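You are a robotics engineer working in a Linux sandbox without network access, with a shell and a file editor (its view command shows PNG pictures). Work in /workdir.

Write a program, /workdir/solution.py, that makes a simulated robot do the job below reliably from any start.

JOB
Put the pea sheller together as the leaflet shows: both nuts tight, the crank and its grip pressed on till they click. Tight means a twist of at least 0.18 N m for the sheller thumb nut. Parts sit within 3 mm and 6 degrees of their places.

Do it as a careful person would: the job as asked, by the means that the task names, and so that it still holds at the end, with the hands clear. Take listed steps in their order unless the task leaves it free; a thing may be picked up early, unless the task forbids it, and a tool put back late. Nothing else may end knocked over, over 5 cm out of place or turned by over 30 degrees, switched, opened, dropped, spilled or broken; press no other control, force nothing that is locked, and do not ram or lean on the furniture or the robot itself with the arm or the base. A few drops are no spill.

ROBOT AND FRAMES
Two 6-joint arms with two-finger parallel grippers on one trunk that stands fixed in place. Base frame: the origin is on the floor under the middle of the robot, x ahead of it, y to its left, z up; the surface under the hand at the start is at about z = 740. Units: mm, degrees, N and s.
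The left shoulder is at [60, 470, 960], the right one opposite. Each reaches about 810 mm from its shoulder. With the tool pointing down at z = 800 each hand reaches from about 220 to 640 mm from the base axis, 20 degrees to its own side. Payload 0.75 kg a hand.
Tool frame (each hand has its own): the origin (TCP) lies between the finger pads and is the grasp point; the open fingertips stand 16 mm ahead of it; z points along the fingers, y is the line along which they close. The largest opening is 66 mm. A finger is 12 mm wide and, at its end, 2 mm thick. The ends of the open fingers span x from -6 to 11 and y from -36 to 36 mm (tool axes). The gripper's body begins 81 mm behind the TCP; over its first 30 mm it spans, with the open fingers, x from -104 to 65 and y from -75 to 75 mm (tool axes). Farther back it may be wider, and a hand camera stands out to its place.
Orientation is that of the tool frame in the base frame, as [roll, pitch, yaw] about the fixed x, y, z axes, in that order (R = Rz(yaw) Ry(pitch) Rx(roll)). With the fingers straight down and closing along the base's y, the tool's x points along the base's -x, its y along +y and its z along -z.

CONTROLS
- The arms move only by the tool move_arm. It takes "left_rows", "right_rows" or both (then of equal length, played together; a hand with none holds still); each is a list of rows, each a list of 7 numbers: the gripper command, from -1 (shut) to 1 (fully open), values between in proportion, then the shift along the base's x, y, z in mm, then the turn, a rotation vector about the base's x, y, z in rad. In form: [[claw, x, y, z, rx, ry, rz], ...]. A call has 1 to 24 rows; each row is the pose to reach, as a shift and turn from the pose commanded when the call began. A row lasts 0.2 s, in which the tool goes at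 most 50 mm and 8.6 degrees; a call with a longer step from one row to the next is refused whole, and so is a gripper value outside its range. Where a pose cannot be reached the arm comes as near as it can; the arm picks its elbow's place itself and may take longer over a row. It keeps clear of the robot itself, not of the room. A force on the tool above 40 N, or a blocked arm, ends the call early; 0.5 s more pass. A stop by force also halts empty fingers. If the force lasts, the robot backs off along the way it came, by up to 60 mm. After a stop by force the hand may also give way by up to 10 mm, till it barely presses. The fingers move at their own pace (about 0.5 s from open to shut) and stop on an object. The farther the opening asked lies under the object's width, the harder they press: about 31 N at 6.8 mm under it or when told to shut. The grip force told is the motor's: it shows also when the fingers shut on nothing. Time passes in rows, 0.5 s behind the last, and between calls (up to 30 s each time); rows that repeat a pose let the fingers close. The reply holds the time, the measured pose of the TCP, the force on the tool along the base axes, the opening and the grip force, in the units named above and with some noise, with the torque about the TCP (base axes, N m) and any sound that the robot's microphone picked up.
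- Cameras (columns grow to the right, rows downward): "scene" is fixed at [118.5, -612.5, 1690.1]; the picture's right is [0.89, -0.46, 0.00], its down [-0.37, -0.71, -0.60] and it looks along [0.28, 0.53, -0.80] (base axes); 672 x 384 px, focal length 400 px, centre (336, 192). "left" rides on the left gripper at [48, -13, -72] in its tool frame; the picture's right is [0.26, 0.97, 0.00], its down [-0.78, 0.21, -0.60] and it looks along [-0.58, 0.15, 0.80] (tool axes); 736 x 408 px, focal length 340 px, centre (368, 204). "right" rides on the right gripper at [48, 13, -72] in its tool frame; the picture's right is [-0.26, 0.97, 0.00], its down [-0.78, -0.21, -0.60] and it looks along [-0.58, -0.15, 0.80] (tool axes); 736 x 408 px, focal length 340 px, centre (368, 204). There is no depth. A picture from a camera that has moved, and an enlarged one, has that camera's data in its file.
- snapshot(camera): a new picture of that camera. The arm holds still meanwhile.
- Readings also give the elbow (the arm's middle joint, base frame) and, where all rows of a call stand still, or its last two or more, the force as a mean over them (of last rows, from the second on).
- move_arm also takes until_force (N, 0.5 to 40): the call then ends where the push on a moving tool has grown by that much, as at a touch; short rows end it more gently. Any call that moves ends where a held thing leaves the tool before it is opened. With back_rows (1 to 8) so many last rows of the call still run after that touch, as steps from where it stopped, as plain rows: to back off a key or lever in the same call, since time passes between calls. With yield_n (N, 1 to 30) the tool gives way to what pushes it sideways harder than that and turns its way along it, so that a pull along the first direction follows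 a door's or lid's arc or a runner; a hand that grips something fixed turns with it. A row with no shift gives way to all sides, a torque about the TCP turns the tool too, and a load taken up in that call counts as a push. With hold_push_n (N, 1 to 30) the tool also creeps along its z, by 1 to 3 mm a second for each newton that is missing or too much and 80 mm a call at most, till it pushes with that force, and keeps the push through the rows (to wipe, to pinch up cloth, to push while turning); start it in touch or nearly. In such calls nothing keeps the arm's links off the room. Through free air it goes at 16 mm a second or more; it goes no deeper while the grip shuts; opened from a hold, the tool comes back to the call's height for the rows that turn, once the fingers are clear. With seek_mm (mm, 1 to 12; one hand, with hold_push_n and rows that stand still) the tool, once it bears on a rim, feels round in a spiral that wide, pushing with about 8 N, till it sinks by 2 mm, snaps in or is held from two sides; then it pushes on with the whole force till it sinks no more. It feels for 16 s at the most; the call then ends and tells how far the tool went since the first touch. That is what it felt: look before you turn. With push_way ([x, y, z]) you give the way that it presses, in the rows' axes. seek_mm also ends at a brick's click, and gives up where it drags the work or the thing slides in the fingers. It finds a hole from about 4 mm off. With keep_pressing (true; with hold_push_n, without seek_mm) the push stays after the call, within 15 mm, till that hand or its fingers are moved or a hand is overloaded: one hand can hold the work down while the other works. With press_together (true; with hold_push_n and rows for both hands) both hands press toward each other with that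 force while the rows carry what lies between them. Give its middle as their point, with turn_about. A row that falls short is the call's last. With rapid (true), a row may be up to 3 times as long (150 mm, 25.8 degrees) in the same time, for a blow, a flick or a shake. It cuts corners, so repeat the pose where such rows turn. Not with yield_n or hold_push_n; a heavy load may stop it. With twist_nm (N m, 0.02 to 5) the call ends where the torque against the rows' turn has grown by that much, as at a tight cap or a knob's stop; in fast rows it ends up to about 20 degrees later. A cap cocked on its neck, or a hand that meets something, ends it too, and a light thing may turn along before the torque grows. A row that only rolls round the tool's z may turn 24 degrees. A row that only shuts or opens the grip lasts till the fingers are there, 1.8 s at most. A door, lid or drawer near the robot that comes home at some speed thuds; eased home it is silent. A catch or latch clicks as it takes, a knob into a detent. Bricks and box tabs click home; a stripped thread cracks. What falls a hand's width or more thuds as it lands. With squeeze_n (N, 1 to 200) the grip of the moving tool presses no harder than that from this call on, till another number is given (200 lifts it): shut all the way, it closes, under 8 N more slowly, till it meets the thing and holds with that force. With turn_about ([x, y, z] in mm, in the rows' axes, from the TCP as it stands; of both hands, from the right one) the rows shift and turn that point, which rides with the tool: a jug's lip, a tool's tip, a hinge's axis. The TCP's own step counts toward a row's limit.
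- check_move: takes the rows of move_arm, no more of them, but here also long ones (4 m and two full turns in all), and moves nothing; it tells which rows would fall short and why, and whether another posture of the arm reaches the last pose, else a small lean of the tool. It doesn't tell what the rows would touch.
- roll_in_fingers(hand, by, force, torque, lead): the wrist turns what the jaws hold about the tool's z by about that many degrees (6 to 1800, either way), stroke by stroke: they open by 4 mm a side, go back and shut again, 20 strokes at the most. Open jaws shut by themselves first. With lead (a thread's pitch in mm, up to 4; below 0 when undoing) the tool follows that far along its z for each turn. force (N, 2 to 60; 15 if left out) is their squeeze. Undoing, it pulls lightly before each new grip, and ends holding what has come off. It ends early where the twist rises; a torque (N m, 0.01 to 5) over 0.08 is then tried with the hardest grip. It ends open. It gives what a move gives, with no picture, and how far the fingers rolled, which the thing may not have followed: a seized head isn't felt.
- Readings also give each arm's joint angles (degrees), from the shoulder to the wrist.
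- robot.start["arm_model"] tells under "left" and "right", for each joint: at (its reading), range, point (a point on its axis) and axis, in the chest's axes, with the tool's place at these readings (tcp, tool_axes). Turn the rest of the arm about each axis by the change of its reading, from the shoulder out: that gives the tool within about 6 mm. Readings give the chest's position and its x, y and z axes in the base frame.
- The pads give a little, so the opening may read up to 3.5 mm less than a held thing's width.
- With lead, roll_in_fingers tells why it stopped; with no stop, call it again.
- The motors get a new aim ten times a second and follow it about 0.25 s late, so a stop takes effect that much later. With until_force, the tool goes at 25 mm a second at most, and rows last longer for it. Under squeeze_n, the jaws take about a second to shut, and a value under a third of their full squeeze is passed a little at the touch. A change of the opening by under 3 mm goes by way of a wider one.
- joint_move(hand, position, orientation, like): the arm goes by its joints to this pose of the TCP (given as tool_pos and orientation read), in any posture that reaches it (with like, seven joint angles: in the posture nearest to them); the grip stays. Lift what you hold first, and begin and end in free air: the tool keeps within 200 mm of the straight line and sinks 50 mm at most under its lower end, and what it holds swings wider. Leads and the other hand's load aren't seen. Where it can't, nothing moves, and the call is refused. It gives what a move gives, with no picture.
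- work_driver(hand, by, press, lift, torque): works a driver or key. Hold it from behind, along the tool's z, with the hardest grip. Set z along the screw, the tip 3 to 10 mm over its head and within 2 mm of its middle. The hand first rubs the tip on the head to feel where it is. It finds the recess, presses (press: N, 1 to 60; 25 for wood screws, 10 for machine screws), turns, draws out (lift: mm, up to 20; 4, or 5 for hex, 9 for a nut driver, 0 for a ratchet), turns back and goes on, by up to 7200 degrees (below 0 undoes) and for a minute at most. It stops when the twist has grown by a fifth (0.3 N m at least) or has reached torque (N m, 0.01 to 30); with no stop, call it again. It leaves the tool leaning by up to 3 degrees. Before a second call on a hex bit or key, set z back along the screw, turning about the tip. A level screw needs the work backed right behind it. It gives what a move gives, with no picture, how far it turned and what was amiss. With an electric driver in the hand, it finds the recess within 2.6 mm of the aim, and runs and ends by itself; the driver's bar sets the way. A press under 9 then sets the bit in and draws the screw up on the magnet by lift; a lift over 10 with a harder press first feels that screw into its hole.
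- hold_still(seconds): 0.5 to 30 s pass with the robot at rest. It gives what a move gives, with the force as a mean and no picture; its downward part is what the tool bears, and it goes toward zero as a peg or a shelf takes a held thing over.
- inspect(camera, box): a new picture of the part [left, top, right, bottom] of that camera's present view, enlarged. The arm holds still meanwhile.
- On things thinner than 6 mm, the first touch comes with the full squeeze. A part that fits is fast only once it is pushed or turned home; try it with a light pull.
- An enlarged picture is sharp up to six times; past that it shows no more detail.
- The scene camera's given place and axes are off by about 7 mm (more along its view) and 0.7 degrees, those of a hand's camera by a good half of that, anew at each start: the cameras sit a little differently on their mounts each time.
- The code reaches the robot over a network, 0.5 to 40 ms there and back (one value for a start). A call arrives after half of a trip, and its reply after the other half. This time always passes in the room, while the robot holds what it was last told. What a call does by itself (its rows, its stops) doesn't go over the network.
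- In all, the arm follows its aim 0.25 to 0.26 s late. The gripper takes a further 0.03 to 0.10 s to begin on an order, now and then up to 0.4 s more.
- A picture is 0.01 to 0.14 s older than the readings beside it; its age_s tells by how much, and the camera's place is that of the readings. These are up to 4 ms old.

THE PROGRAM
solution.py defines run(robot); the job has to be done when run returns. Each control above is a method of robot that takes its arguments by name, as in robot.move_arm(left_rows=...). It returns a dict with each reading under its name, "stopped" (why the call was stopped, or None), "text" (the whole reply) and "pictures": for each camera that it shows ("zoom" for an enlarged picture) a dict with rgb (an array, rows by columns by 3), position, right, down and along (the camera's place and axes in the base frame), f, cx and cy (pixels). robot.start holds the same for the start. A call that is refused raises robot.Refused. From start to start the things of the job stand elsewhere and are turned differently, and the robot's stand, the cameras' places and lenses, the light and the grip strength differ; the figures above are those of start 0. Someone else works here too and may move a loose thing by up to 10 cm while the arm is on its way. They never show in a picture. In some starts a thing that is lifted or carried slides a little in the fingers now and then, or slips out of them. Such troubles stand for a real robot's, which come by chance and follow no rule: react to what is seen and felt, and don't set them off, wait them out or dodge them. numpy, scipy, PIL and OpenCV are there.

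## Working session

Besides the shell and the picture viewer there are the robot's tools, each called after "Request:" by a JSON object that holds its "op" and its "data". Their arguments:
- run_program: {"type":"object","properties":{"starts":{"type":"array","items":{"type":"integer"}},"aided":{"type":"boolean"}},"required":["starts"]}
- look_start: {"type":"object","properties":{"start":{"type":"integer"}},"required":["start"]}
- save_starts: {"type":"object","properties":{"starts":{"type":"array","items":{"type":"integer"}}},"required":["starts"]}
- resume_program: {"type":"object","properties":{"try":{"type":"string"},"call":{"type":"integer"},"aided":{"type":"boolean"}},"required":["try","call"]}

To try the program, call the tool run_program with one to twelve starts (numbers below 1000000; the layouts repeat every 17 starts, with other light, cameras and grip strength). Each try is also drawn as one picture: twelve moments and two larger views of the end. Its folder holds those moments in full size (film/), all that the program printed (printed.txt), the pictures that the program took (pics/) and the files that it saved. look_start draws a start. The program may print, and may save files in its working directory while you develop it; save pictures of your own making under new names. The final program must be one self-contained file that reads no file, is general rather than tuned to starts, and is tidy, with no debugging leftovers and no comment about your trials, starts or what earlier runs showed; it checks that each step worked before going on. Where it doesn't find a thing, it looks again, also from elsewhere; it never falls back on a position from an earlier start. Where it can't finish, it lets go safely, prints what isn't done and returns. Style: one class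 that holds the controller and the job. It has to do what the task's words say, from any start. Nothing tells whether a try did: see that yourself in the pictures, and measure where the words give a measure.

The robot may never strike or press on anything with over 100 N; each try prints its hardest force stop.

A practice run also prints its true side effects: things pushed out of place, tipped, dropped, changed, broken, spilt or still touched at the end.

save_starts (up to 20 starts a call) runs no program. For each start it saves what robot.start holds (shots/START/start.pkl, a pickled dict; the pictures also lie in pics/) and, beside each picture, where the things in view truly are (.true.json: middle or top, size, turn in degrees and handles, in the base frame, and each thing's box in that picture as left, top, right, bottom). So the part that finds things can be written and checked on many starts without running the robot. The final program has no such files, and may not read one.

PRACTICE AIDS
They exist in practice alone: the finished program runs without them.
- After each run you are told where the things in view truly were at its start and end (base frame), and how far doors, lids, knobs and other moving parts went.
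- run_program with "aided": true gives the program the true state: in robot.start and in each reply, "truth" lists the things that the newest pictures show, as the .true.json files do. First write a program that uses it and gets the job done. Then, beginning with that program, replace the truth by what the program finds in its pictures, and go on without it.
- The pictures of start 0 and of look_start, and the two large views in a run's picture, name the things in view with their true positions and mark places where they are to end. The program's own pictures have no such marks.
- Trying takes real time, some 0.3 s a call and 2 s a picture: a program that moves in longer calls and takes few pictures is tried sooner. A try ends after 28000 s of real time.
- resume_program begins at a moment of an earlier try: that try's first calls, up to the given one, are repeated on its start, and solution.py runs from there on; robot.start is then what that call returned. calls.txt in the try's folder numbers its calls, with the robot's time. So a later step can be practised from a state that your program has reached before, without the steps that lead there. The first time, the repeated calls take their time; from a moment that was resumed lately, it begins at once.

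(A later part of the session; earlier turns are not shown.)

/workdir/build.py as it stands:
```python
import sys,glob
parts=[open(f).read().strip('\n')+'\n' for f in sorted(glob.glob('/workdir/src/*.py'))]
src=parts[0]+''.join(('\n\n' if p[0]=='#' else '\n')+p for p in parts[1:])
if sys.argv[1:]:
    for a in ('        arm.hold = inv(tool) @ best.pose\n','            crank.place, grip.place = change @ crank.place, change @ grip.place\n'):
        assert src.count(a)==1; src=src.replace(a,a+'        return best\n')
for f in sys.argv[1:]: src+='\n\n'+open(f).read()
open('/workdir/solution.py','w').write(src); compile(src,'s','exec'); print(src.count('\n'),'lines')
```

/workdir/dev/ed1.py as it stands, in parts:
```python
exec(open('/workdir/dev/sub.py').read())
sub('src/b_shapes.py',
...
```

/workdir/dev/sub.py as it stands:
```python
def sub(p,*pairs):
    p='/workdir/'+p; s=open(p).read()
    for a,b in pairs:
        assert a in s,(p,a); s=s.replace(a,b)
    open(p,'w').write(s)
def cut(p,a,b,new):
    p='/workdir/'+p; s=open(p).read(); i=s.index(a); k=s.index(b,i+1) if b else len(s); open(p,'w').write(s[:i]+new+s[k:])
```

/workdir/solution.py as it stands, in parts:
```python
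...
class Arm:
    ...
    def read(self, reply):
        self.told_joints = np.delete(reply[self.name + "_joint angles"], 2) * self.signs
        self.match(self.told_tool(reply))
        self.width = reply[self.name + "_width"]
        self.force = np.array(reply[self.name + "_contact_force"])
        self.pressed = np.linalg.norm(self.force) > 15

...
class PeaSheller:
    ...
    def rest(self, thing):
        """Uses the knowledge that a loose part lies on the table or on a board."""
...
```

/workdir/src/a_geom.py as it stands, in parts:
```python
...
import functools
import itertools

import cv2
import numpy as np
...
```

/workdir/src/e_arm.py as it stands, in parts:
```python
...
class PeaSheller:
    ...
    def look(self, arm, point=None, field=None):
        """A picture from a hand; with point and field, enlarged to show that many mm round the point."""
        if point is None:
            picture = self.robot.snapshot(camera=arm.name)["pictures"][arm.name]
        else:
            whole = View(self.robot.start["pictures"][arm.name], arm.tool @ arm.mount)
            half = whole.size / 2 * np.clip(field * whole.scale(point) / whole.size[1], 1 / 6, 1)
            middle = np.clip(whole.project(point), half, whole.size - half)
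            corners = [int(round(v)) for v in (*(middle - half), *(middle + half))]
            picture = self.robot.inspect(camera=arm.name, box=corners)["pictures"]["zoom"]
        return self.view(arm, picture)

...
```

```bash
cd /workdir && sed -n 1,232p src/j_job.py
```

```text
    # ------------------------------------------------------------ bringing the frame within reach

    def grounded(self, place):
        """Whether the frame or its crank would touch a board there."""
        outline = apply(place, [(x, y, 5) for x, y in [*itertools.product((-85, 85), (-105, 105)), (150, 0)]])
        return self.room(outline[None], np.zeros(5), [self.furniture[arm.name + " board"] for arm in self.arms])[0] < 2

    def berth(self):
        """Where the frame should stand: both studs under a hand that points straight down, the crank's side free."""
        middle = np.mean([self.furniture[arm.name + " board"][1][1, 3] for arm in self.arms])
        facing = 90 * np.sign(heading(self.frame[:3, 0]))
        nuts = np.mean([thing.centre for thing in self.things if thing.kind is NUT] or [self.arms[0].shoulder], axis=0)
        nearer = min(self.arms, key=lambda arm: np.linalg.norm(arm.shoulder - nuts))

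        def cost(place):
            studs = apply(place, [(x, 20, 0) for x in (-62, 62)])
            excess = {arm: np.maximum(np.linalg.norm((studs - arm.shoulder)[:, :2], axis=1) - 535, 0) for arm in self.arms}
            return (np.sum(np.min(list(excess.values()), axis=0) ** 2) / 10 + min(excess[nearer].max(), 60)
                    + abs(place[1, 3]) / 10 + 3 * max(abs(wrapped(heading(place[:3, 0]) - facing)) - 12, 0)
                    + 500 * self.grounded(place) + 30 * (place is not self.frame))

        x = max(self.top[0, 0] + 85, 345)
        return min([self.frame] + [pose((x, middle + y, self.table), turn(Z, facing)) for y in range(-75, 76, 5)], key=cost)

    def towing(self, arm, frames, pins):
        """Ways for an arm to keep hold of one of those guide pins while the frame takes those poses: cost and tool poses."""
        turns = frames[:, :3, :3] @ frames[0, :3, :3].T
        tools = []
        for pin, follows, yaw, tilt in itertools.product(pins, (0, 1), range(0, 360, 20), range(-45, 46, 15)):
            rotations = (turns if follows else np.eye(3)[None]) @ turn(Z, yaw) @ turn(Y, 180 + tilt)
            tools.append(np.tile(np.eye(4), (len(frames), 1, 1)))
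            tools[-1][:, :3, :3], tools[-1][:, :3, 3] = rotations, frames[:, :3] @ np.r_[pin, 1] - rotations @ PAD[:3, 3]
        tools = np.array(tools)
        costs, joints = self.strain(arm, tools)
        costs = np.where(np.abs(np.diff(joints, axis=1)).max((1, 2)) < 15, costs.max(1), np.inf)
        for k in (len(frames) - 1, len(frames) // 2, 0):
            self.frame, live = frames[k], np.isfinite(costs)
            costs[live] = np.maximum(costs[live], self.rate(arm, None, tools[live, k], 10, 0 * Z, 3))
        return [(costs[k], tools[k]) for k in np.argsort(costs)[:100] if np.isfinite(costs[k])]

    def trailing(self, pin, shift):
        """The poses that the frame takes as it trails behind one pin; its friction acts about 70 mm from its middle."""
        frames, count = [self.frame], 2 + int(np.linalg.norm(shift) / 6)
        for _ in range(count):
            lever = frames[-1][:3, :3] @ pin * (1, 1, 0)
            rotation = rot(np.cross(lever, shift / count) / (70 ** 2 + lever @ lever)) @ frames[-1][:3, :3]
            frames.append(pose(apply(frames[-1], pin) + shift / count - rotation @ pin, rotation))
        return np.array(frames)

    def tow_plan(self, goal):
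        """The frame's poses and the tool poses that slide it toward the goal, with both hands if both reach it."""
        frames = np.array([self.frame, *self.between(self.frame, goal, 6)])
        left, right = self.arms
        while len(frames) > 2:
            leftward = PINS[:, 0] * frames[-1, 1, 0]
            pairs = itertools.product(*(self.towing(arm, frames, PINS[leftward * arm.side > 0]) for arm in self.arms))
            for (_, ours), (_, theirs) in sorted(pairs, key=lambda pair: pair[0][0] + pair[1][0]):
                some = [0, len(frames) // 2, -1]
                balls = self.arm_balls(left, left.inverse(ours[some]), 16)
                if self.apart(*balls, right, right.inverse(theirs[some]), 16).min() > 35:
                    return frames, {left: ours, right: theirs}
            frames = frames[:len(frames) // 2 + 1]
        ways = []
        for arm, pin, share in itertools.product(self.arms, PINS, (0.5, 0.8)):
            frames = self.trailing(pin, share * (apply(goal, pin) - apply(self.frame, pin)))
            remaining = np.linalg.norm(apply(frames[-1], PINS) - apply(goal, PINS), axis=1).mean()
            ways += [(cost + remaining / 8 + 20 * self.grounded(frames[-1]), frames, {arm: tools})
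                     for cost, tools in self.towing(arm, frames, [pin])[:1]]
        if not ways:
            raise Setback("no hand reaches the frame")
        return min(ways, key=lambda way: way[0])[1:]

    def tow(self, frames, paths):
        """Slides the frame over the table by its guide pins."""
        for arm in self.arms:
            if arm not in paths:
                self.park(arm)
        for arm, tools in paths.items():
            self.fingers(arm, 16)
            self.travel(arm, arm.inverse(tools[0] @ pose((0, 0, -STANDOFF))))
            self.reach_in(arm, self.check_frame(arm) @ inv(frames[0]) @ tools[0])
        try:
            for arm in paths:
                self.fingers(arm, 0)
            if any(abs(arm.width - 5.2) > 2.5 for arm in paths):
                raise Setback("a hand missed its pin")
            self.doubt_frame(*((3, 6) if len(paths) == 2 else (8, 10)))
            self.play({arm: arm.aims(arm.inverse(tools))[0] for arm, tools in paths.items()}, 0.15)
            lags = {arm: np.clip((tools[-1] - arm.tool)[:3, 3] * (1, 1, 0), -12, 12) for arm, tools in paths.items()}
            self.play({arm: arm.aims(arm.inverse(shifted(paths[arm][-1], lag))[None])[0] for arm, lag in lags.items()}, 0.1)
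            meant, reached = ([(tool @ PAD)[:3, 3] for tool in tools]
                              for tools in zip(*((tools[-1], arm.tool) for arm, tools in paths.items())))
            rotation = turn(Z, heading(reached[-1] - reached[0]) - heading(meant[-1] - meant[0]))
            astray = pose((np.mean(reached, 0) - rotation @ np.mean(meant, 0)) * (1, 1, 0), rotation)
            self.frame = astray @ frames[-1] @ inv(frames[0]) @ self.frame
        finally:
            self.relax(*paths)
            for arm in paths:
                self.fingers(arm, 16)
            for arm in paths:
                self.back_off(arm)
        for arm in paths:
            self.check_frame(arm)

    def site_frame(self):
        """Clears the frame's way and draws it to where the hands can work on it from above."""
        for _ in range(16):
            goal = self.berth()
            if np.linalg.norm(offset(self.frame, goal) * (100, 100, 100, 1, 1, 1)) < 12:
                return
            try:
                frames, paths = self.tow_plan(goal)
                lane = [(FRAME.shape, place) for place in [*frames[3::4], frames[-1], *self.between(frames[-1], goal, 25)]]
                in_way = [thing for thing in self.things if thing.seat is None
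                          and self.room(thing.corners[None], np.zeros(len(thing.corners)), lane)[0] < 8]
                if in_way:
                    plan = self.prepare(in_way[0], keep_out=lane)
                    self.pick(in_way[0], plan)
                    self.put_down(plan.arm, plan.spot)
                else:
                    self.tow(frames, paths)
            except Setback as setback:
                self.recover(setback)
        raise Setback("the frame couldn't be drawn within reach")

    # ------------------------------------------------------------ tightening a nut

    def over_nut(self, arm, place, height, wrist=-STROKE / 2):
        """The tool pose that pinches a nut from straight above, at that height over its place and that wrist angle."""
        tool = pose(apply(place, (0, 0, 22.5 + height)), np.diag([-1., 1, -1]))
        return tool @ spin(Z, wrist - arm.inverse(tool)[5]) @ pose((-1, 0, 0))

    def take_nut(self, arm, tool):
        self.straight(arm, tool, 0.2, free=False)
        self.settle(arm, tool, across=1.3, along=2.2, degrees=2.5, tries=4)
        self.relax(arm, lean=0.5)
        self.fingers(arm, 0)
        if abs(arm.width - 25.5) > 3:
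            raise Setback("the fingers didn't close on the thumb nut as they should")

    def wind_back(self, arm, place, height):
        """Lets go of a nut and turns the hand back above it."""
        self.relax(arm)
        self.fingers(arm, NUT_OPENING)
        self.straight(arm, self.over_nut(arm, place, height + 13, arm.joints[5]), 0.25)
        self.roll(arm, -STROKE / 2 - arm.joints[5])

    def twist(self, arm):
        """The twist with which a hand that points down turns a nut on; the wrist's friction is part of it."""
        return self.reply[arm.name + "_moment"][2]

    def wring(self, arm):
        """Turns a nut on in small steps till it is very firm or the fingers slip round it; gives the twist it withstood."""
        start, twists = arm.tool, []
        while len(twists) < 9 and max(twists, default=0) < 1.6 * TIGHT and np.linalg.norm((arm.tool - start)[:2, 3]) < 4.5:
            self.roll(arm, 7, 3.5)
            twists.append(self.twist(arm))
        return max(twists)

    def tighten(self, seat):
        """Screws a nut down, in long strokes till it resists and then in small steps till it is tight."""
        place = self.frame @ seat.place
        arm = min(self.arms, key=lambda arm: self.strain(arm, self.over_nut(arm, place, STANDOFF, 0)[None])[0][0])
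        self.park(self.other(arm))
        self.fingers(arm, NUT_OPENING)
        self.travel(arm, arm.inverse(self.over_nut(arm, place, 40)))
        place, firm = self.check_frame(arm) @ seat.place, False
        self.straight(arm, self.over_nut(arm, place, seat.height + 15), 0.3)
        try:
            for _ in range(16):
                self.take_nut(arm, self.over_nut(arm, place, seat.height))
                before = arm.joints[5]
                if not firm:
                    firm = self.roll(arm, STROKE / 2 - before, 14, sink=1.0, twist_nm=SNUG) or self.twist(arm) > SNUG
                elif (twist := self.wring(arm)) > TIGHT:
                    seat.height = 0.0
                    return
                else:
                    firm = twist > SNUG
                seat.height = max(seat.height - (arm.joints[5] - before) / 360, 0)
                self.wind_back(arm, place, seat.height)
            raise Setback("the thumb nut doesn't get tight")
        finally:
            self.relax(arm)
            self.fingers(arm, NUT_OPENING)
            self.back_off(arm)
            self.doubt_frame(1, 2)

    # ------------------------------------------------------------ pressing a part on

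    def press_home(self, arm, seat, tool):
        """Pushes the load on toward a tool pose, a little harder each time, till it is heard to snap in.

        If nothing is heard, a light pull tells whether it is fast all the same."""
        way = self.frame[:3, :3] @ seat.way
        self.doubt_frame(1, 2)
        for beyond in range(0, 22, 3):
            if not self.snapped and (arm.tool - tool)[:3, 3] @ way < 9:
                self.follow(arm, arm.inverse(shifted(tool, beyond * way)), 0.12, free=False)
        if not self.snapped:
            self.relax(arm)
            pressed = arm.tool
            self.straight(arm, shifted(pressed, -12 * way), 0.12, free=False)
            if (pressed - arm.tool)[:3, 3] @ way > 7:
                raise Setback("the %s didn't click" % seat.kind.name)

    def sight_crank(self, arm, seen):
        """The crank turns with its roller: moves its seat and that of its grip to where it is seen to hang."""
        (crank,), (grip,) = self.steps[-2:]
        crank.thing.pose = place = seen @ crank.place
        view = self.close_up(arm, crank.thing)
        others = self.bodies([crank.thing]) + ([] if arm.load is None else [(arm.load.shape, arm.tool @ arm.hold)])
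        fits = [view.fit(CRANK.shape, place @ spin(Z, a), spread((0.3, 0.3, 6), (0.3, 0.3, 0.7)), others)
                for a in (0, -5, 5, -10, 10, -16, 16, -24, 24, -32, 32)]
        best = max(fits, key=lambda fit: fit.support)
        if best.score > 0.45 and best.length > 40:
            change = crank.place @ pose(rotation=rot(offset(place, best.pose)[2] * Z)) @ inv(crank.place)
            crank.place, grip.place = change @ crank.place, change @ grip.place

    # ------------------------------------------------------------ the job

    def mount(self, arm, seat):
        """Sets the load in its seat and lets go."""
        thing, self.snapped = arm.load, False
        try:
            tool = self.insert(arm, seat)
            if seat.kind in (CRANK, GRIP):
                self.press_home(arm, seat, tool)
        except Setback:
            if arm.load is not None:
                self.withdraw(arm, seat)
```

```bash
cd /workdir && python3 - <<'EOF'
exec(open('/workdir/dev/sub.py').read())
sub('src/a_geom.py',("import itertools\n","import itertools\nimport time\n"))
sub('src/e_arm.py',('''        """A picture from a hand; with point and field, enlarged to show that many mm round the point."""
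''','''        """A picture from a hand; with point and field, enlarged to show that many mm round the point.

        A picture is a little older than its readings, so the arm first gets time to come to rest."""
        time.sleep(0.3)
'''))
EOF
grep -n "\btime\b *=" src/*.py; python3 build.py && diff solution.py bak/final_1200.py; python3 -m pyflakes solution.py 2>&1 | head; python3 -c "import solution" && cp solution.py bak/final_1315.py && rm -rf bak/src_1315 && cp -r src bak/src_1315
```

```text
2434 lines
10d9
< import time
1074,1077c1073
<         """A picture from a hand; with point and field, enlarged to show that many mm round the point.
< 
<         A picture is a little older than its readings, so the arm first gets time to come to rest."""
<         time.sleep(0.3)
---
>         """A picture from a hand; with point and field, enlarged to show that many mm round the point."""
python3.13: No module named pyflakes
```

Request:
{"op": "run_program", "data": {"starts": [99,82,88,89,90,91,92,94,95,96,97,98]}}

```text
start 99: the program ran to its end; ended at 1427 s after 1002 calls; force stops 0; side effects: none; picture: runs/038_start99/film.png
truly, at the start (base frame, mm): sheller frame middle [512.0, 165.0, 822.0], turned 149.0 degrees; bronze bearing fork middle [408.0, 629.0, 764.0], turned 135.0 degrees; black pressure block middle [315.0, 348.0, 752.0], turned 103.0 degrees; roller spring middle [465.0, 317.0, 747.0], turned -171.0 degrees; tin pod guide middle [545.0, -80.0, 763.0], turned -90.0 degrees; bronze bearing fork middle [340.0, 213.0, 764.0], turned 121.0 degrees; black pressure block middle [470.0, 443.0, 761.0], turned -82.0 degrees; roller spring middle [333.0, 302.0, 749.0], turned 75.0 degrees; tin pod guide middle [615.0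, -80.0, 763.0], turned -90.0 degrees; white pea catcher middle [362.0, -57.0, 764.0], turned -42.0 degrees; yellow hull catcher middle [468.0, -55.0, 764.0], turned -90.0 degrees; green drive roller middle [615.0, 478.0, 766.0], turned 178.0 degrees; cream top roller middle [550.0, 490.0, 766.0], turned -169.0 degrees; blue bridge plate middle [529.0, -286.0, 759.0], turned -66.0 degrees; sheller thumb nut middle [330.0, 562.0, 752.0], turned 64.0 degrees; sheller thumb nut middle [343.0, 430.0, 757.0], turned -2.0 degrees
truly, at the end (base frame, mm): sheller frame middle [385.0, 98.0, 822.0], turned 96.0 degrees; black pressure block middle [392.0, 36.0, 861.0], turned 96.0 degrees; tin pod guide middle [427.0, 103.0, 824.0], turned 97.0 degrees; bronze bearing fork middle [392.0, 36.0, 824.0], turned 96.0 degrees; tin pod guide middle [344.0, 94.0, 824.0], turned -84.0 degrees; white pea catcher middle [450.0, 105.0, 767.0], turned -84.0 degrees; yellow hull catcher middle [322.0, 93.0, 767.0], turned -84.0 degrees; green drive roller middle [385.0, 109.0, 813.0], turned -174.0 degrees; blue bridge plate middle [384.0, 98.0, 893.0], turned 96.0 degrees; sheller thumb nut middle [359.0, 158.0, 897.0], turned 95.0 degrees; sheller thumb nut middle [372.0, 35.0, 897.0], turned -176.0 degrees; sheller crank middle [377.0, 193.0, 788.0], turned 6.0 degrees; black crank grip middle [376.0, 207.0, 761.0], turned 6.0 degrees; sheller roller board middle [499.0, 470.0, 759.0], turned -90.0 degrees
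The pea sheller is put together.

start 82: the program ran to its end; ended at 1583 s after 1205 calls; force stops 0; side effects: none; picture: runs/038_start82/film.png
truly, at the start (base frame, mm): sheller frame middle [512.0, 165.0, 822.0], turned 149.0 degrees; bronze bearing fork middle [407.0, 629.0, 764.0], turned 135.0 degrees; black pressure block middle [315.0, 348.0, 752.0], turned 103.0 degrees; roller spring middle [465.0, 318.0, 747.0], turned -171.0 degrees; tin pod guide middle [545.0, -80.0, 763.0], turned -90.0 degrees; bronze bearing fork middle [340.0, 213.0, 764.0], turned 121.0 degrees; black pressure block middle [470.0, 443.0, 761.0], turned -82.0 degrees; roller spring middle [333.0, 302.0, 749.0], turned 75.0 degrees; tin pod guide middle [615.0, -80.0, 763.0], turned -90.0 degrees; white pea catcher middle [362.0, -57.0, 764.0], turned -42.0 degrees; yellow hull catcher middle [468.0, -55.0, 764.0], turned -90.0 degrees; green drive roller middle [615.0, 478.0, 766.0], turned 178.0 degrees; cream top roller middle [550.0, 490.0, 766.0], turned -169.0 degrees; blue bridge plate middle [530.0, -285.0, 759.0], turned -66.0 degrees; sheller thumb nut middle [330.0, 562.0, 752.0], turned 64.0 degrees; sheller thumb nut middle [343.0, 430.0, 757.0], turned -2.0 degrees
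truly, at the end (base frame, mm): sheller frame middle [385.0, 92.0, 822.0], turned 96.0 degrees; bronze bearing fork middle [379.0, 154.0, 824.0], turned -84.0 degrees; black pressure block middle [392.0, 30.0, 862.0], turned 96.0 degrees; tin pod guide middle [544.0, -81.0, 763.0], turned -89.0 degrees; bronze bearing fork middle [392.0, 30.0, 824.0], turned 96.0 degrees; black pressure block middle [379.0, 154.0, 861.0], turned 96.0 degrees; roller spring middle [392.0, 29.0, 872.0], turned 83.0 degrees; tin pod guide middle [614.0, -81.0, 763.0], turned -89.0 degrees; white pea catcher middle [450.0, 99.0, 767.0], turned -84.0 degrees; yellow hull catcher middle [322.0, 85.0, 767.0], turned -84.0 degrees; green drive roller middle [383.0, 103.0, 813.0], turned 6.0 degrees; cream top roller middle [386.0, 91.0, 843.0], turned 6.0 degrees; blue bridge plate middle [530.0, -287.0, 759.0], turned -65.0 degrees; sheller thumb nut middle [328.0, 563.0, 752.0], turned 68.0 degrees; sheller thumb nut middle [341.0, 430.0, 757.0], turned -2.0 degrees; sheller crank middle [363.0, -313.0, 754.0], turned 168.0 degrees
setback: the spring isn't seen in the fingers as it should be
stopped: the spring couldn't be fitted
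not done: spring, pod guide, pod guide, bridge, thumb nut, thumb nut, crank, crank grip

start 88: the program ran to its end; ended at 1505 s after 1059 calls; force stops 0; side effects: none; picture: runs/038_start88/film.png
truly, at the start (base frame, mm): sheller frame middle [535.0, 75.0, 822.0], turned -90.0 degrees; bronze bearing fork middle [565.0, 185.0, 755.0], turned 4.0 degrees; black pressure block middle [426.0, 338.0, 761.0], turned -77.0 degrees; roller spring middle [326.0, 208.0, 749.0], turned -88.0 degrees; tin pod guide middle [362.0, -71.0, 761.0], turned 85.0 degrees; bronze bearing fork middle [677.0, 385.0, 764.0], turned 162.0 degrees; black pressure block middle [316.0, 289.0, 752.0], turned -154.0 degrees; roller spring middle [469.0, 197.0, 749.0], turned -142.0 degrees; tin pod guide middle [597.0, -334.0, 763.0], turned -90.0 degrees; white pea catcher middle [346.0, -385.0, 762.0], turned 124.0 degrees; yellow hull catcher middle [468.0, -155.0, 764.0], turned -90.0 degrees; green drive roller middle [615.0, 378.0, 766.0], turned 180.0 degrees; cream top roller middle [550.0, 390.0, 766.0], turned -180.0 degrees; blue bridge plate middle [457.0, -363.0, 761.0], turned 77.0 degrees; sheller thumb nut middle [350.0, 160.0, 748.0], turned -27.0 degrees; sheller thumb nut middle [348.0, 104.0, 748.0], turned 61.0 degrees
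truly, at the end (base frame, mm): sheller frame middle [382.0, 114.0, 822.0], turned -90.0 degrees; black pressure block middle [381.0, 53.0, 861.0], turned -90.0 degrees; tin pod guide middle [340.0, 114.0, 824.0], turned 89.0 degrees; bronze bearing fork middle [381.0, 53.0, 824.0], turned 90.0 degrees; tin pod guide middle [424.0, 114.0, 824.0], turned 90.0 degrees; white pea catcher middle [318.0, 116.0, 767.0], turned -91.0 degrees; yellow hull catcher middle [446.0, 113.0, 767.0], turned 90.0 degrees; green drive roller middle [381.0, 103.0, 813.0], turned 180.0 degrees; cream top roller middle [382.0, 115.0, 843.0], turned 180.0 degrees; blue bridge plate middle [383.0, 115.0, 893.0], turned -90.0 degrees; sheller thumb nut middle [402.0, 176.0, 897.0], turned -97.0 degrees; sheller thumb nut middle [401.0, 52.0, 897.0], turned -20.0 degrees; sheller crank middle [381.0, 19.0, 788.0], turned 5.0 degrees; black crank grip middle [381.0, 5.0, 761.0], turned 180.0 degrees; sheller roller board middle [497.0, 370.0, 759.0], turned -90.0 degrees; sheller guide board middle [500.0, -230.0, 759.0], turned -90.0 degrees
setback: the fingers met something on the way to the pod guide
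setback: the fingers met something on the way to the crank
The pea sheller is put together.

start 89: the program ran to its end; ended at 1479 s after 1057 calls; force stops 0; side effects: none; picture: runs/038_start89/film.png
truly, at the start (base frame, mm): sheller frame middle [496.0, 61.0, 822.0], turned -97.0 degrees; bronze bearing fork middle [363.0, 480.0, 764.0], turned 116.0 degrees; tin pod guide middle [454.0, -180.0, 763.0], turned 136.0 degrees; bronze bearing fork middle [269.0, 210.0, 768.0], turned 77.0 degrees; black pressure block middle [337.0, 393.0, 761.0], turned 31.0 degrees; roller spring middle [306.0, 443.0, 758.0], turned -125.0 degrees; tin pod guide middle [565.0, -230.0, 763.0], turned -90.0 degrees; white pea catcher middle [319.0, 67.0, 755.0], turned -155.0 degrees; yellow hull catcher middle [318.0, -360.0, 764.0], turned 101.0 degrees; green drive roller middle [565.0, 328.0, 766.0], turned 175.0 degrees; cream top roller middle [500.0, 340.0, 766.0], turned -175.0 degrees; blue bridge plate middle [491.0, -463.0, 758.0], turned -59.0 degrees; sheller thumb nut middle [363.0, 230.0, 757.0], turned -144.0 degrees; sheller crank middle [434.0, -302.0, 763.0], turned -40.0 degrees; black crank grip middle [668.0, -254.0, 760.0], turned -4.0 degrees; sheller guide board middle [450.0, -280.0, 759.0], turned -90.0 degrees
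truly, at the end (base frame, mm): sheller frame middle [353.0, 91.0, 822.0], turned -91.0 degrees; bronze bearing fork middle [353.0, 29.0, 824.0], turned -90.0 degrees; black pressure block middle [353.0, 29.0, 861.0], turned 89.0 degrees; tin pod guide middle [311.0, 92.0, 824.0], turned 89.0 degrees; tin pod guide middle [396.0, 90.0, 824.0], turned 89.0 degrees; white pea catcher middle [289.0, 91.0, 767.0], turned 89.0 degrees; yellow hull catcher middle [418.0, 89.0, 767.0], turned 89.0 degrees; green drive roller middle [354.0, 80.0, 813.0], turned 0.0 degrees; cream top roller middle [354.0, 92.0, 843.0], turned 179.0 degrees; blue bridge plate middle [355.0, 91.0, 893.0], turned -91.0 degrees; sheller thumb nut middle [374.0, 153.0, 897.0], turned 159.0 degrees; sheller thumb nut middle [373.0, 29.0, 897.0], turned 162.0 degrees; sheller crank middle [354.0, -4.0, 788.0], turned 1.0 degrees; black crank grip middle [354.0, -18.0, 761.0], turned 180.0 degrees; sheller roller board middle [449.0, 320.0, 759.0], turned -90.0 degrees; sheller guide board middle [450.0, -280.0, 759.0], turned -90.0 degrees
setback: the spring isn't where it was
setback: the bridge has left the fingers
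setback: the arm was stopped: stopped in row 2 (right hand): the held thing left the tool; the commanded pose is now the measured one
setback: the arm was stopped: stopped in row 8 (right hand): the held thing left the tool; the commanded pose is now the measured one
The pea sheller is put together.

start 90: the program ran to its end; ended at 1520 s after 1072 calls; force stops 0; side effects: none; picture: runs/038_start90/film.png
truly, at the start (base frame, mm): sheller frame middle [514.0, 0.0, 822.0], turned -78.0 degrees; bronze bearing fork middle [311.0, 122.0, 764.0], turned 113.0 degrees; black pressure block middle [381.0, 287.0, 761.0], turned 11.0 degrees; roller spring middle [555.0, 205.0, 758.0], turned -173.0 degrees; tin pod guide middle [393.0, -190.0, 763.0], turned -60.0 degrees; bronze bearing fork middle [528.0, 155.0, 764.0], turned 1.0 degrees; black pressure block middle [371.0, 430.0, 761.0], turned -122.0 degrees; roller spring middle [393.0, 481.0, 749.0], turned -133.0 degrees; tin pod guide middle [565.0, -230.0, 763.0], turned -90.0 degrees; white pea catcher middle [405.0, -326.0, 764.0], turned 102.0 degrees; yellow hull catcher middle [319.0, 20.0, 755.0], turned -142.0 degrees; green drive roller middle [565.0, 328.0, 766.0], turned 179.0 degrees; cream top roller middle [500.0, 340.0, 766.0], turned 129.0 degrees; blue bridge plate middle [558.0, -423.0, 760.0], turned -92.0 degrees; sheller thumb nut middle [442.0, 298.0, 757.0], turned 67.0 degrees; sheller thumb nut middle [478.0, 132.0, 748.0], turned 57.0 degrees
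truly, at the end (base frame, mm): sheller frame middle [356.0, 94.0, 822.0], turned -85.0 degrees; tin pod guide middle [313.0, 91.0, 824.0], turned -85.0 degrees; bronze bearing fork middle [362.0, 31.0, 824.0], turned 95.0 degrees; black pressure block middle [362.0, 32.0, 861.0], turned 95.0 degrees; tin pod guide middle [398.0, 97.0, 824.0], turned 95.0 degrees; white pea catcher middle [293.0, 89.0, 767.0], turned -85.0 degrees; yellow hull catcher middle [419.0, 99.0, 767.0], turned 96.0 degrees; green drive roller middle [357.0, 83.0, 813.0], turned 6.0 degrees; cream top roller middle [356.0, 95.0, 843.0], turned 5.0 degrees; blue bridge plate middle [357.0, 95.0, 893.0], turned -85.0 degrees; sheller thumb nut middle [381.0, 34.0, 897.0], turned -108.0 degrees; sheller thumb nut middle [370.0, 157.0, 897.0], turned 174.0 degrees; sheller crank middle [367.0, 0.0, 788.0], turned 6.0 degrees; black crank grip middle [370.0, -14.0, 761.0], turned 2.0 degrees; sheller roller board middle [448.0, 320.0, 759.0], turned -90.0 degrees; sheller guide board middle [450.0, -280.0, 759.0], turned -90.0 degrees
setback: the arm was stopped: stopped in row 8 (left hand): the held thing left the tool; the commanded pose is now the measured one
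The pea sheller is put together.

start 91: the program ran to its end; ended at 1526 s after 1054 calls; force stops 0; side effects: none; picture: runs/038_start91/film.png
truly, at the start (base frame, mm): sheller frame middle [535.0, -25.0, 822.0], turned -90.0 degrees; bronze bearing fork middle [363.0, 260.0, 773.0], turned 15.0 degrees; black pressure block middle [375.0, 29.0, 752.0], turned 138.0 degrees; roller spring middle [394.0, -37.0, 749.0], turned -131.0 degrees; tin pod guide middle [340.0, -108.0, 754.0], turned 94.0 degrees; bronze bearing fork middle [305.0, 263.0, 764.0], turned -175.0 degrees; black pressure block middle [413.0, 418.0, 757.0], turned 43.0 degrees; roller spring middle [571.0, -139.0, 749.0], turned -115.0 degrees; tin pod guide middle [589.0, -232.0, 763.0], turned -46.0 degrees; white pea catcher middle [348.0, -312.0, 764.0], turned 51.0 degrees; yellow hull catcher middle [450.0, -184.0, 762.0], turned 88.0 degrees; green drive roller middle [615.0, 278.0, 766.0], turned 180.0 degrees; cream top roller middle [550.0, 290.0, 766.0], turned -170.0 degrees; blue bridge plate middle [542.0, -478.0, 760.0], turned 85.0 degrees; sheller thumb nut middle [511.0, 86.0, 748.0], turned -105.0 degrees; sheller thumb nut middle [348.0, 494.0, 748.0], turned 70.0 degrees
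truly, at the end (base frame, mm): sheller frame middle [379.0, 4.0, 822.0], turned -90.0 degrees; tin pod guide middle [337.0, 5.0, 824.0], turned -90.0 degrees; bronze bearing fork middle [379.0, -58.0, 824.0], turned -90.0 degrees; tin pod guide middle [421.0, 4.0, 824.0], turned -90.0 degrees; white pea catcher middle [314.0, 5.0, 767.0], turned 90.0 degrees; yellow hull catcher middle [442.0, 3.0, 767.0], turned 90.0 degrees; green drive roller middle [379.0, -7.0, 813.0], turned -180.0 degrees; blue bridge plate middle [380.0, 3.0, 893.0], turned -91.0 degrees; sheller thumb nut middle [399.0, 66.0, 897.0], turned -86.0 degrees; sheller thumb nut middle [398.0, -58.0, 897.0], turned 180.0 degrees; sheller crank middle [380.0, -91.0, 788.0], turned 1.0 degrees; black crank grip middle [380.0, -105.0, 761.0], turned -180.0 degrees; sheller guide board middle [500.0, -330.0, 759.0], turned -90.0 degrees; sheller roller board middle [498.0, 271.0, 759.0], turned -90.0 degrees
setback: the fingers met something on the way to the crank
The pea sheller is put together.

start 92: the program ran to its end; ended at 1479 s after 1023 calls; force stops 0; side effects: none; picture: runs/038_start92/film.png
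truly, at the start (base frame, mm): sheller frame middle [559.0, -6.0, 822.0], turned 91.0 degrees; bronze bearing fork middle [633.0, 474.0, 764.0], turned -72.0 degrees; black pressure block middle [625.0, 119.0, 755.0], turned 60.0 degrees; roller spring middle [443.0, 348.0, 758.0], turned -38.0 degrees; tin pod guide middle [563.0, -138.0, 754.0], turned -10.0 degrees; bronze bearing fork middle [384.0, 326.0, 773.0], turned -20.0 degrees; black pressure block middle [480.0, 111.0, 752.0], turned 120.0 degrees; roller spring middle [404.0, 7.0, 749.0], turned 132.0 degrees; tin pod guide middle [573.0, -306.0, 763.0], turned 85.0 degrees; white pea catcher middle [365.0, -206.0, 764.0], turned -118.0 degrees; yellow hull catcher middle [468.0, -255.0, 764.0], turned -90.0 degrees; green drive roller middle [615.0, 278.0, 766.0], turned -171.0 degrees; cream top roller middle [550.0, 290.0, 766.0], turned -161.0 degrees; blue bridge plate middle [541.0, -453.0, 761.0], turned 0.0 degrees; sheller thumb nut middle [384.0, 92.0, 748.0], turned -126.0 degrees; sheller thumb nut middle [459.0, 420.0, 748.0], turned 105.0 degrees
truly, at the end (base frame, mm): sheller frame middle [382.0, -22.0, 822.0], turned 90.0 degrees; bronze bearing fork middle [382.0, 40.0, 824.0], turned -89.0 degrees; black pressure block middle [381.0, 40.0, 861.0], turned 91.0 degrees; tin pod guide middle [423.0, -21.0, 824.0], turned -90.0 degrees; bronze bearing fork middle [383.0, -84.0, 824.0], turned -90.0 degrees; tin pod guide middle [339.0, -23.0, 824.0], turned 90.0 degrees; white pea catcher middle [446.0, -21.0, 767.0], turned -90.0 degrees; yellow hull catcher middle [317.0, -21.0, 767.0], turned -90.0 degrees; green drive roller middle [382.0, -11.0, 813.0], turned 1.0 degrees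; cream top roller middle [382.0, -22.0, 843.0], turned 0.0 degrees; blue bridge plate middle [380.0, -22.0, 893.0], turned 90.0 degrees; sheller thumb nut middle [362.0, -84.0, 897.0], turned -87.0 degrees; sheller thumb nut middle [361.0, 40.0, 897.0], turned 65.0 degrees; sheller crank middle [382.0, 73.0, 788.0], turned 0.0 degrees; black crank grip middle [383.0, 88.0, 761.0], turned 1.0 degrees; sheller guide board middle [500.0, -330.0, 759.0], turned -90.0 degrees
setback: the yellow hull catcher has moved
setback: the yellow hull catcher isn't where it was
The pea sheller is put together.

start 94: the program ran to its end; ended at 1693 s after 1173 calls; force stops 0; side effects: none; picture: runs/038_start94/film.png
truly, at the start (base frame, mm): sheller frame middle [530.0, 25.0, 822.0], turned -87.0 degrees; bronze bearing fork middle [447.0, 321.0, 773.0], turned 24.0 degrees; black pressure block middle [345.0, 186.0, 761.0], turned 143.0 degrees; roller spring middle [698.0, 379.0, 749.0], turned 114.0 degrees; tin pod guide middle [501.0, -104.0, 754.0], turned -2.0 degrees; bronze bearing fork middle [664.0, 141.0, 764.0], turned 17.0 degrees; black pressure block middle [387.0, 42.0, 752.0], turned -63.0 degrees; roller spring middle [506.0, 341.0, 758.0], turned -62.0 degrees; tin pod guide middle [615.0, -230.0, 763.0], turned -90.0 degrees; white pea catcher middle [533.0, -322.0, 764.0], turned -130.0 degrees; yellow hull catcher middle [468.0, -205.0, 764.0], turned -90.0 degrees; green drive roller middle [615.0, 328.0, 766.0], turned 177.0 degrees; cream top roller middle [550.0, 340.0, 766.0], turned 123.0 degrees; blue bridge plate middle [470.0, -459.0, 757.0], turned -147.0 degrees; sheller thumb nut middle [357.0, 314.0, 757.0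], turned -117.0 degrees; sheller thumb nut middle [309.0, 359.0, 748.0], turned -88.0 degrees
truly, at the end (base frame, mm): sheller frame middle [380.0, 95.0, 822.0], turned -86.0 degrees; bronze bearing fork middle [376.0, 157.0, 824.0], turned -86.0 degrees; black pressure block middle [383.0, 33.0, 861.0], turned -86.0 degrees; tin pod guide middle [338.0, 93.0, 824.0], turned -86.0 degrees; bronze bearing fork middle [384.0, 33.0, 824.0], turned 94.0 degrees; tin pod guide middle [421.0, 98.0, 824.0], turned 94.0 degrees; white pea catcher middle [315.0, 92.0, 767.0], turned -86.0 degrees; yellow hull catcher middle [444.0, 101.0, 767.0], turned 94.0 degrees; green drive roller middle [381.0, 84.0, 813.0], turned 4.0 degrees; cream top roller middle [380.0, 96.0, 843.0], turned 4.0 degrees; blue bridge plate middle [381.0, 94.0, 893.0], turned -86.0 degrees; sheller thumb nut middle [395.0, 158.0, 897.0], turned -20.0 degrees; sheller thumb nut middle [404.0, 35.0, 897.0], turned -178.0 degrees; sheller crank middle [388.0, 1.0, 788.0], turned 4.0 degrees; black crank grip middle [391.0, -14.0, 761.0], turned -176.0 degrees; sheller roller board middle [498.0, 320.0, 759.0], turned -90.0 degrees
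setback: the white pea catcher has moved
The pea sheller is put together.

start 95: the program ran to its end; ended at 1724 s after 1211 calls; force stops 0; side effects: none; picture: runs/038_start95/film.png
truly, at the start (base frame, mm): sheller frame middle [439.0, 90.0, 822.0], turned 109.0 degrees; bronze bearing fork middle [739.0, 394.0, 764.0], turned -157.0 degrees; black pressure block middle [340.0, 536.0, 750.0], turned 148.0 degrees; roller spring middle [508.0, 226.0, 749.0], turned -99.0 degrees; tin pod guide middle [545.0, -180.0, 763.0], turned -90.0 degrees; bronze bearing fork middle [368.0, 439.0, 773.0], turned -160.0 degrees; black pressure block middle [454.0, 289.0, 761.0], turned 115.0 degrees; roller spring middle [605.0, 188.0, 749.0], turned 58.0 degrees; tin pod guide middle [615.0, -180.0, 763.0], turned -90.0 degrees; white pea catcher middle [331.0, -111.0, 762.0], turned 100.0 degrees; yellow hull catcher middle [468.0, -155.0, 764.0], turned -90.0 degrees; green drive roller middle [615.0, 391.0, 766.0], turned -170.0 degrees; cream top roller middle [550.0, 402.0, 766.0], turned -159.0 degrees; blue bridge plate middle [571.0, -421.0, 757.0], turned -131.0 degrees; sheller thumb nut middle [624.0, 138.0, 748.0], turned 167.0 degrees; sheller thumb nut middle [475.0, 395.0, 757.0], turned 32.0 degrees
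truly, at the end (base frame, mm): sheller frame middle [383.0, 88.0, 822.0], turned 95.0 degrees; tin pod guide middle [342.0, 84.0, 824.0], turned -85.0 degrees; yellow hull catcher middle [320.0, 83.0, 767.0], turned -85.0 degrees; blue bridge plate middle [382.0, 89.0, 893.0], turned 95.0 degrees; sheller crank middle [375.0, 182.0, 788.0], turned 5.0 degrees; black crank grip middle [375.0, 197.0, 761.0], turned 5.0 degrees; sheller roller board middle [498.0, 381.0, 759.0], turned -89.0 degrees; sheller guide board middle [500.0, -230.0, 759.0], turned -90.0 degrees
setback: as it is held, the yellow hull catcher can't be set down there
setback: the yellow hull catcher has moved
setback: as it is held, the pod guide can't be set down there
The pea sheller is put together.

start 96: the program ran to its end; ended at 1507 s after 1089 calls; force stops 0; side effects: none; picture: runs/038_start96/film.png
truly, at the start (base frame, mm): sheller frame middle [535.0, 25.0, 822.0], turned -90.0 degrees; bronze bearing fork middle [431.0, 202.0, 773.0], turned 63.0 degrees; black pressure block middle [326.0, 214.0, 757.0], turned 111.0 degrees; roller spring middle [361.0, 108.0, 749.0], turned -167.0 degrees; tin pod guide middle [620.0, -212.0, 763.0], turned 109.0 degrees; bronze bearing fork middle [373.0, 363.0, 773.0], turned 53.0 degrees; black pressure block middle [446.0, 480.0, 752.0], turned -52.0 degrees; roller spring middle [509.0, -88.0, 749.0], turned -58.0 degrees; tin pod guide middle [347.0, -350.0, 763.0], turned 91.0 degrees; white pea catcher middle [382.0, -205.0, 764.0], turned -90.0 degrees; yellow hull catcher middle [363.0, -61.0, 755.0], turned -124.0 degrees; green drive roller middle [615.0, 328.0, 766.0], turned 163.0 degrees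; cream top roller middle [550.0, 340.0, 766.0], turned 177.0 degrees; blue bridge plate middle [562.0, -371.0, 761.0], turned 0.0 degrees; sheller thumb nut middle [522.0, 234.0, 757.0], turned 3.0 degrees; sheller thumb nut middle [559.0, 142.0, 748.0], turned 61.0 degrees
truly, at the end (base frame, mm): sheller frame middle [379.0, 92.0, 822.0], turned -91.0 degrees; tin pod guide middle [338.0, 93.0, 824.0], turned 88.0 degrees; bronze bearing fork middle [378.0, 30.0, 824.0], turned 89.0 degrees; black pressure block middle [378.0, 30.0, 861.0], turned 89.0 degrees; tin pod guide middle [422.0, 91.0, 824.0], turned -91.0 degrees; white pea catcher middle [315.0, 94.0, 767.0], turned -92.0 degrees; yellow hull catcher middle [444.0, 90.0, 767.0], turned -91.0 degrees; green drive roller middle [380.0, 81.0, 813.0], turned 179.0 degrees; cream top roller middle [379.0, 93.0, 843.0], turned -1.0 degrees; blue bridge plate middle [382.0, 93.0, 893.0], turned -91.0 degrees; sheller thumb nut middle [401.0, 154.0, 897.0], turned 127.0 degrees; sheller thumb nut middle [398.0, 30.0, 897.0], turned -30.0 degrees; sheller crank middle [379.0, -3.0, 788.0], turned -1.0 degrees; black crank grip middle [380.0, -17.0, 761.0], turned 179.0 degrees; sheller roller board middle [498.0, 320.0, 759.0], turned -90.0 degrees; sheller guide board middle [500.0, -280.0, 759.0], turned -90.0 degrees
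setback: the thumb nut has moved
setback: the thumb nut isn't where it was
The pea sheller is put together.

start 97: the program ran to its end; ended at 1563 s after 1068 calls; force stops 0; side effects: none; picture: runs/038_start97/film.png
truly, at the start (base frame, mm): sheller frame middle [485.0, 25.0, 822.0], turned -90.0 degrees; bronze bearing fork middle [481.0, 239.0, 773.0], turned 118.0 degrees; black pressure block middle [289.0, 459.0, 758.0], turned -140.0 degrees; roller spring middle [351.0, 162.0, 747.0], turned 180.0 degrees; tin pod guide middle [360.0, -374.0, 763.0], turned -78.0 degrees; bronze bearing fork middle [322.0, 529.0, 764.0], turned 140.0 degrees; roller spring middle [282.0, 82.0, 749.0], turned -76.0 degrees; tin pod guide middle [564.0, -164.0, 763.0], turned -71.0 degrees; white pea catcher middle [327.0, -91.0, 755.0], turned -71.0 degrees; yellow hull catcher middle [312.0, -223.0, 764.0], turned 161.0 degrees; green drive roller middle [552.0, 336.0, 766.0], turned 150.0 degrees; cream top roller middle [486.0, 345.0, 766.0], turned 126.0 degrees; blue bridge plate middle [537.0, -369.0, 761.0], turned 113.0 degrees; sheller thumb nut middle [287.0, 200.0, 757.0], turned -157.0 degrees; sheller thumb nut middle [419.0, 201.0, 757.0], turned -90.0 degrees; sheller crank middle [442.0, -103.0, 754.0], turned -137.0 degrees
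truly, at the end (base frame, mm): sheller frame middle [341.0, 92.0, 822.0], turned -89.0 degrees; bronze bearing fork middle [341.0, 155.0, 824.0], turned 91.0 degrees; tin pod guide middle [384.0, 92.0, 824.0], turned 91.0 degrees; bronze bearing fork middle [342.0, 30.0, 824.0], turned -89.0 degrees; black pressure block middle [342.0, 30.0, 861.0], turned 91.0 degrees; tin pod guide middle [299.0, 91.0, 824.0], turned -90.0 degrees; white pea catcher middle [278.0, 92.0, 767.0], turned -90.0 degrees; yellow hull catcher middle [406.0, 92.0, 767.0], turned 91.0 degrees; green drive roller middle [342.0, 81.0, 813.0], turned 1.0 degrees; cream top roller middle [341.0, 93.0, 843.0], turned -179.0 degrees; blue bridge plate middle [343.0, 92.0, 893.0], turned -89.0 degrees; sheller thumb nut middle [362.0, 30.0, 897.0], turned -176.0 degrees; sheller thumb nut middle [360.0, 154.0, 897.0], turned -10.0 degrees; sheller crank middle [342.0, -3.0, 788.0], turned 179.0 degrees; black crank grip middle [342.0, -17.0, 761.0], turned -180.0 degrees; sheller roller board middle [434.0, 322.0, 759.0], turned -87.0 degrees
setback: the crank isn't seen in the fingers as it should be
setback: the arm was stopped: stopped in row 1 (right hand): the held thing left the tool; the commanded pose is now the measured one
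The pea sheller is put together.

start 98: the program ran to its end; ended at 1635 s after 1146 calls; force stops 0; side effects: none; picture: runs/038_start98/film.png
truly, at the start (base frame, mm): sheller frame middle [552.0, 16.0, 822.0], turned -96.0 degrees; bronze bearing fork middle [402.0, 485.0, 750.0], turned -36.0 degrees; black pressure block middle [325.0, 358.0, 756.0], turned 157.0 degrees; roller spring middle [333.0, 49.0, 749.0], turned 153.0 degrees; tin pod guide middle [545.0, -230.0, 763.0], turned -90.0 degrees; bronze bearing fork middle [594.0, 159.0, 764.0], turned 94.0 degrees; black pressure block middle [431.0, 138.0, 752.0], turned -19.0 degrees; roller spring middle [585.0, 208.0, 758.0], turned -122.0 degrees; tin pod guide middle [615.0, -230.0, 763.0], turned -90.0 degrees; white pea catcher middle [329.0, -172.0, 762.0], turned -99.0 degrees; yellow hull catcher middle [435.0, -142.0, 764.0], turned 51.0 degrees; green drive roller middle [615.0, 328.0, 766.0], turned 174.0 degrees; cream top roller middle [550.0, 340.0, 766.0], turned -174.0 degrees; blue bridge plate middle [562.0, -371.0, 761.0], turned 0.0 degrees; sheller thumb nut middle [430.0, 233.0, 757.0], turned -43.0 degrees; sheller thumb nut middle [457.0, 330.0, 757.0], turned 133.0 degrees
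truly, at the end (base frame, mm): sheller frame middle [382.0, 93.0, 822.0], turned -91.0 degrees; bronze bearing fork middle [382.0, 32.0, 824.0], turned -90.0 degrees; black pressure block middle [381.0, 32.0, 861.0], turned -91.0 degrees; tin pod guide middle [340.0, 95.0, 824.0], turned -91.0 degrees; tin pod guide middle [425.0, 92.0, 824.0], turned -91.0 degrees; white pea catcher middle [318.0, 94.0, 767.0], turned -91.0 degrees; yellow hull catcher middle [446.0, 91.0, 767.0], turned -91.0 degrees; green drive roller middle [382.0, 83.0, 813.0], turned 180.0 degrees; cream top roller middle [382.0, 95.0, 843.0], turned 179.0 degrees; blue bridge plate middle [384.0, 94.0, 893.0], turned -91.0 degrees; sheller thumb nut middle [403.0, 155.0, 897.0], turned 21.0 degrees; sheller thumb nut middle [401.0, 31.0, 897.0], turned -159.0 degrees; sheller crank middle [383.0, -1.0, 788.0], turned 0.0 degrees; black crank grip middle [384.0, -16.0, 761.0], turned 0.0 degrees; sheller roller board middle [499.0, 320.0, 759.0], turned -90.0 degrees; sheller guide board middle [500.0, -280.0, 759.0], turned -90.0 degrees
setback: the arm was stopped: stopped in row 7 (right hand): the held thing left the tool; the commanded pose is now the measured one
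The pea sheller is put together.
```

```bash
cd /workdir && cmp solution.py bak/final_1315.py && echo same; ls runs/038_start82/film runs/038_start95/film; ls runs/038_start82/pics | wc -l; tail -5 runs/038_start82/calls.txt
```

```text
same
runs/038_start82/film:
00_0s.png
01_55s.png
02_94s.png
03_158s.png
04_254s.png
05_397s.png
06_543s.png
07_749s.png
08_923s.png
09_1136s.png
10_1327s.png
11_1583s.png

runs/038_start95/film:
00_0s.png
01_54s.png
02_107s.png
03_170s.png
04_269s.png
05_413s.png
06_576s.png
07_755s.png
08_934s.png
09_1149s.png
10_1419s.png
11_1724s.png
1306
1201 1572.7 s inspect
1202 1575.1 s inspect
1203 1578.1 s move_arm
1204 1578.5 s snapshot
1205 1583.2 s move_arm
```

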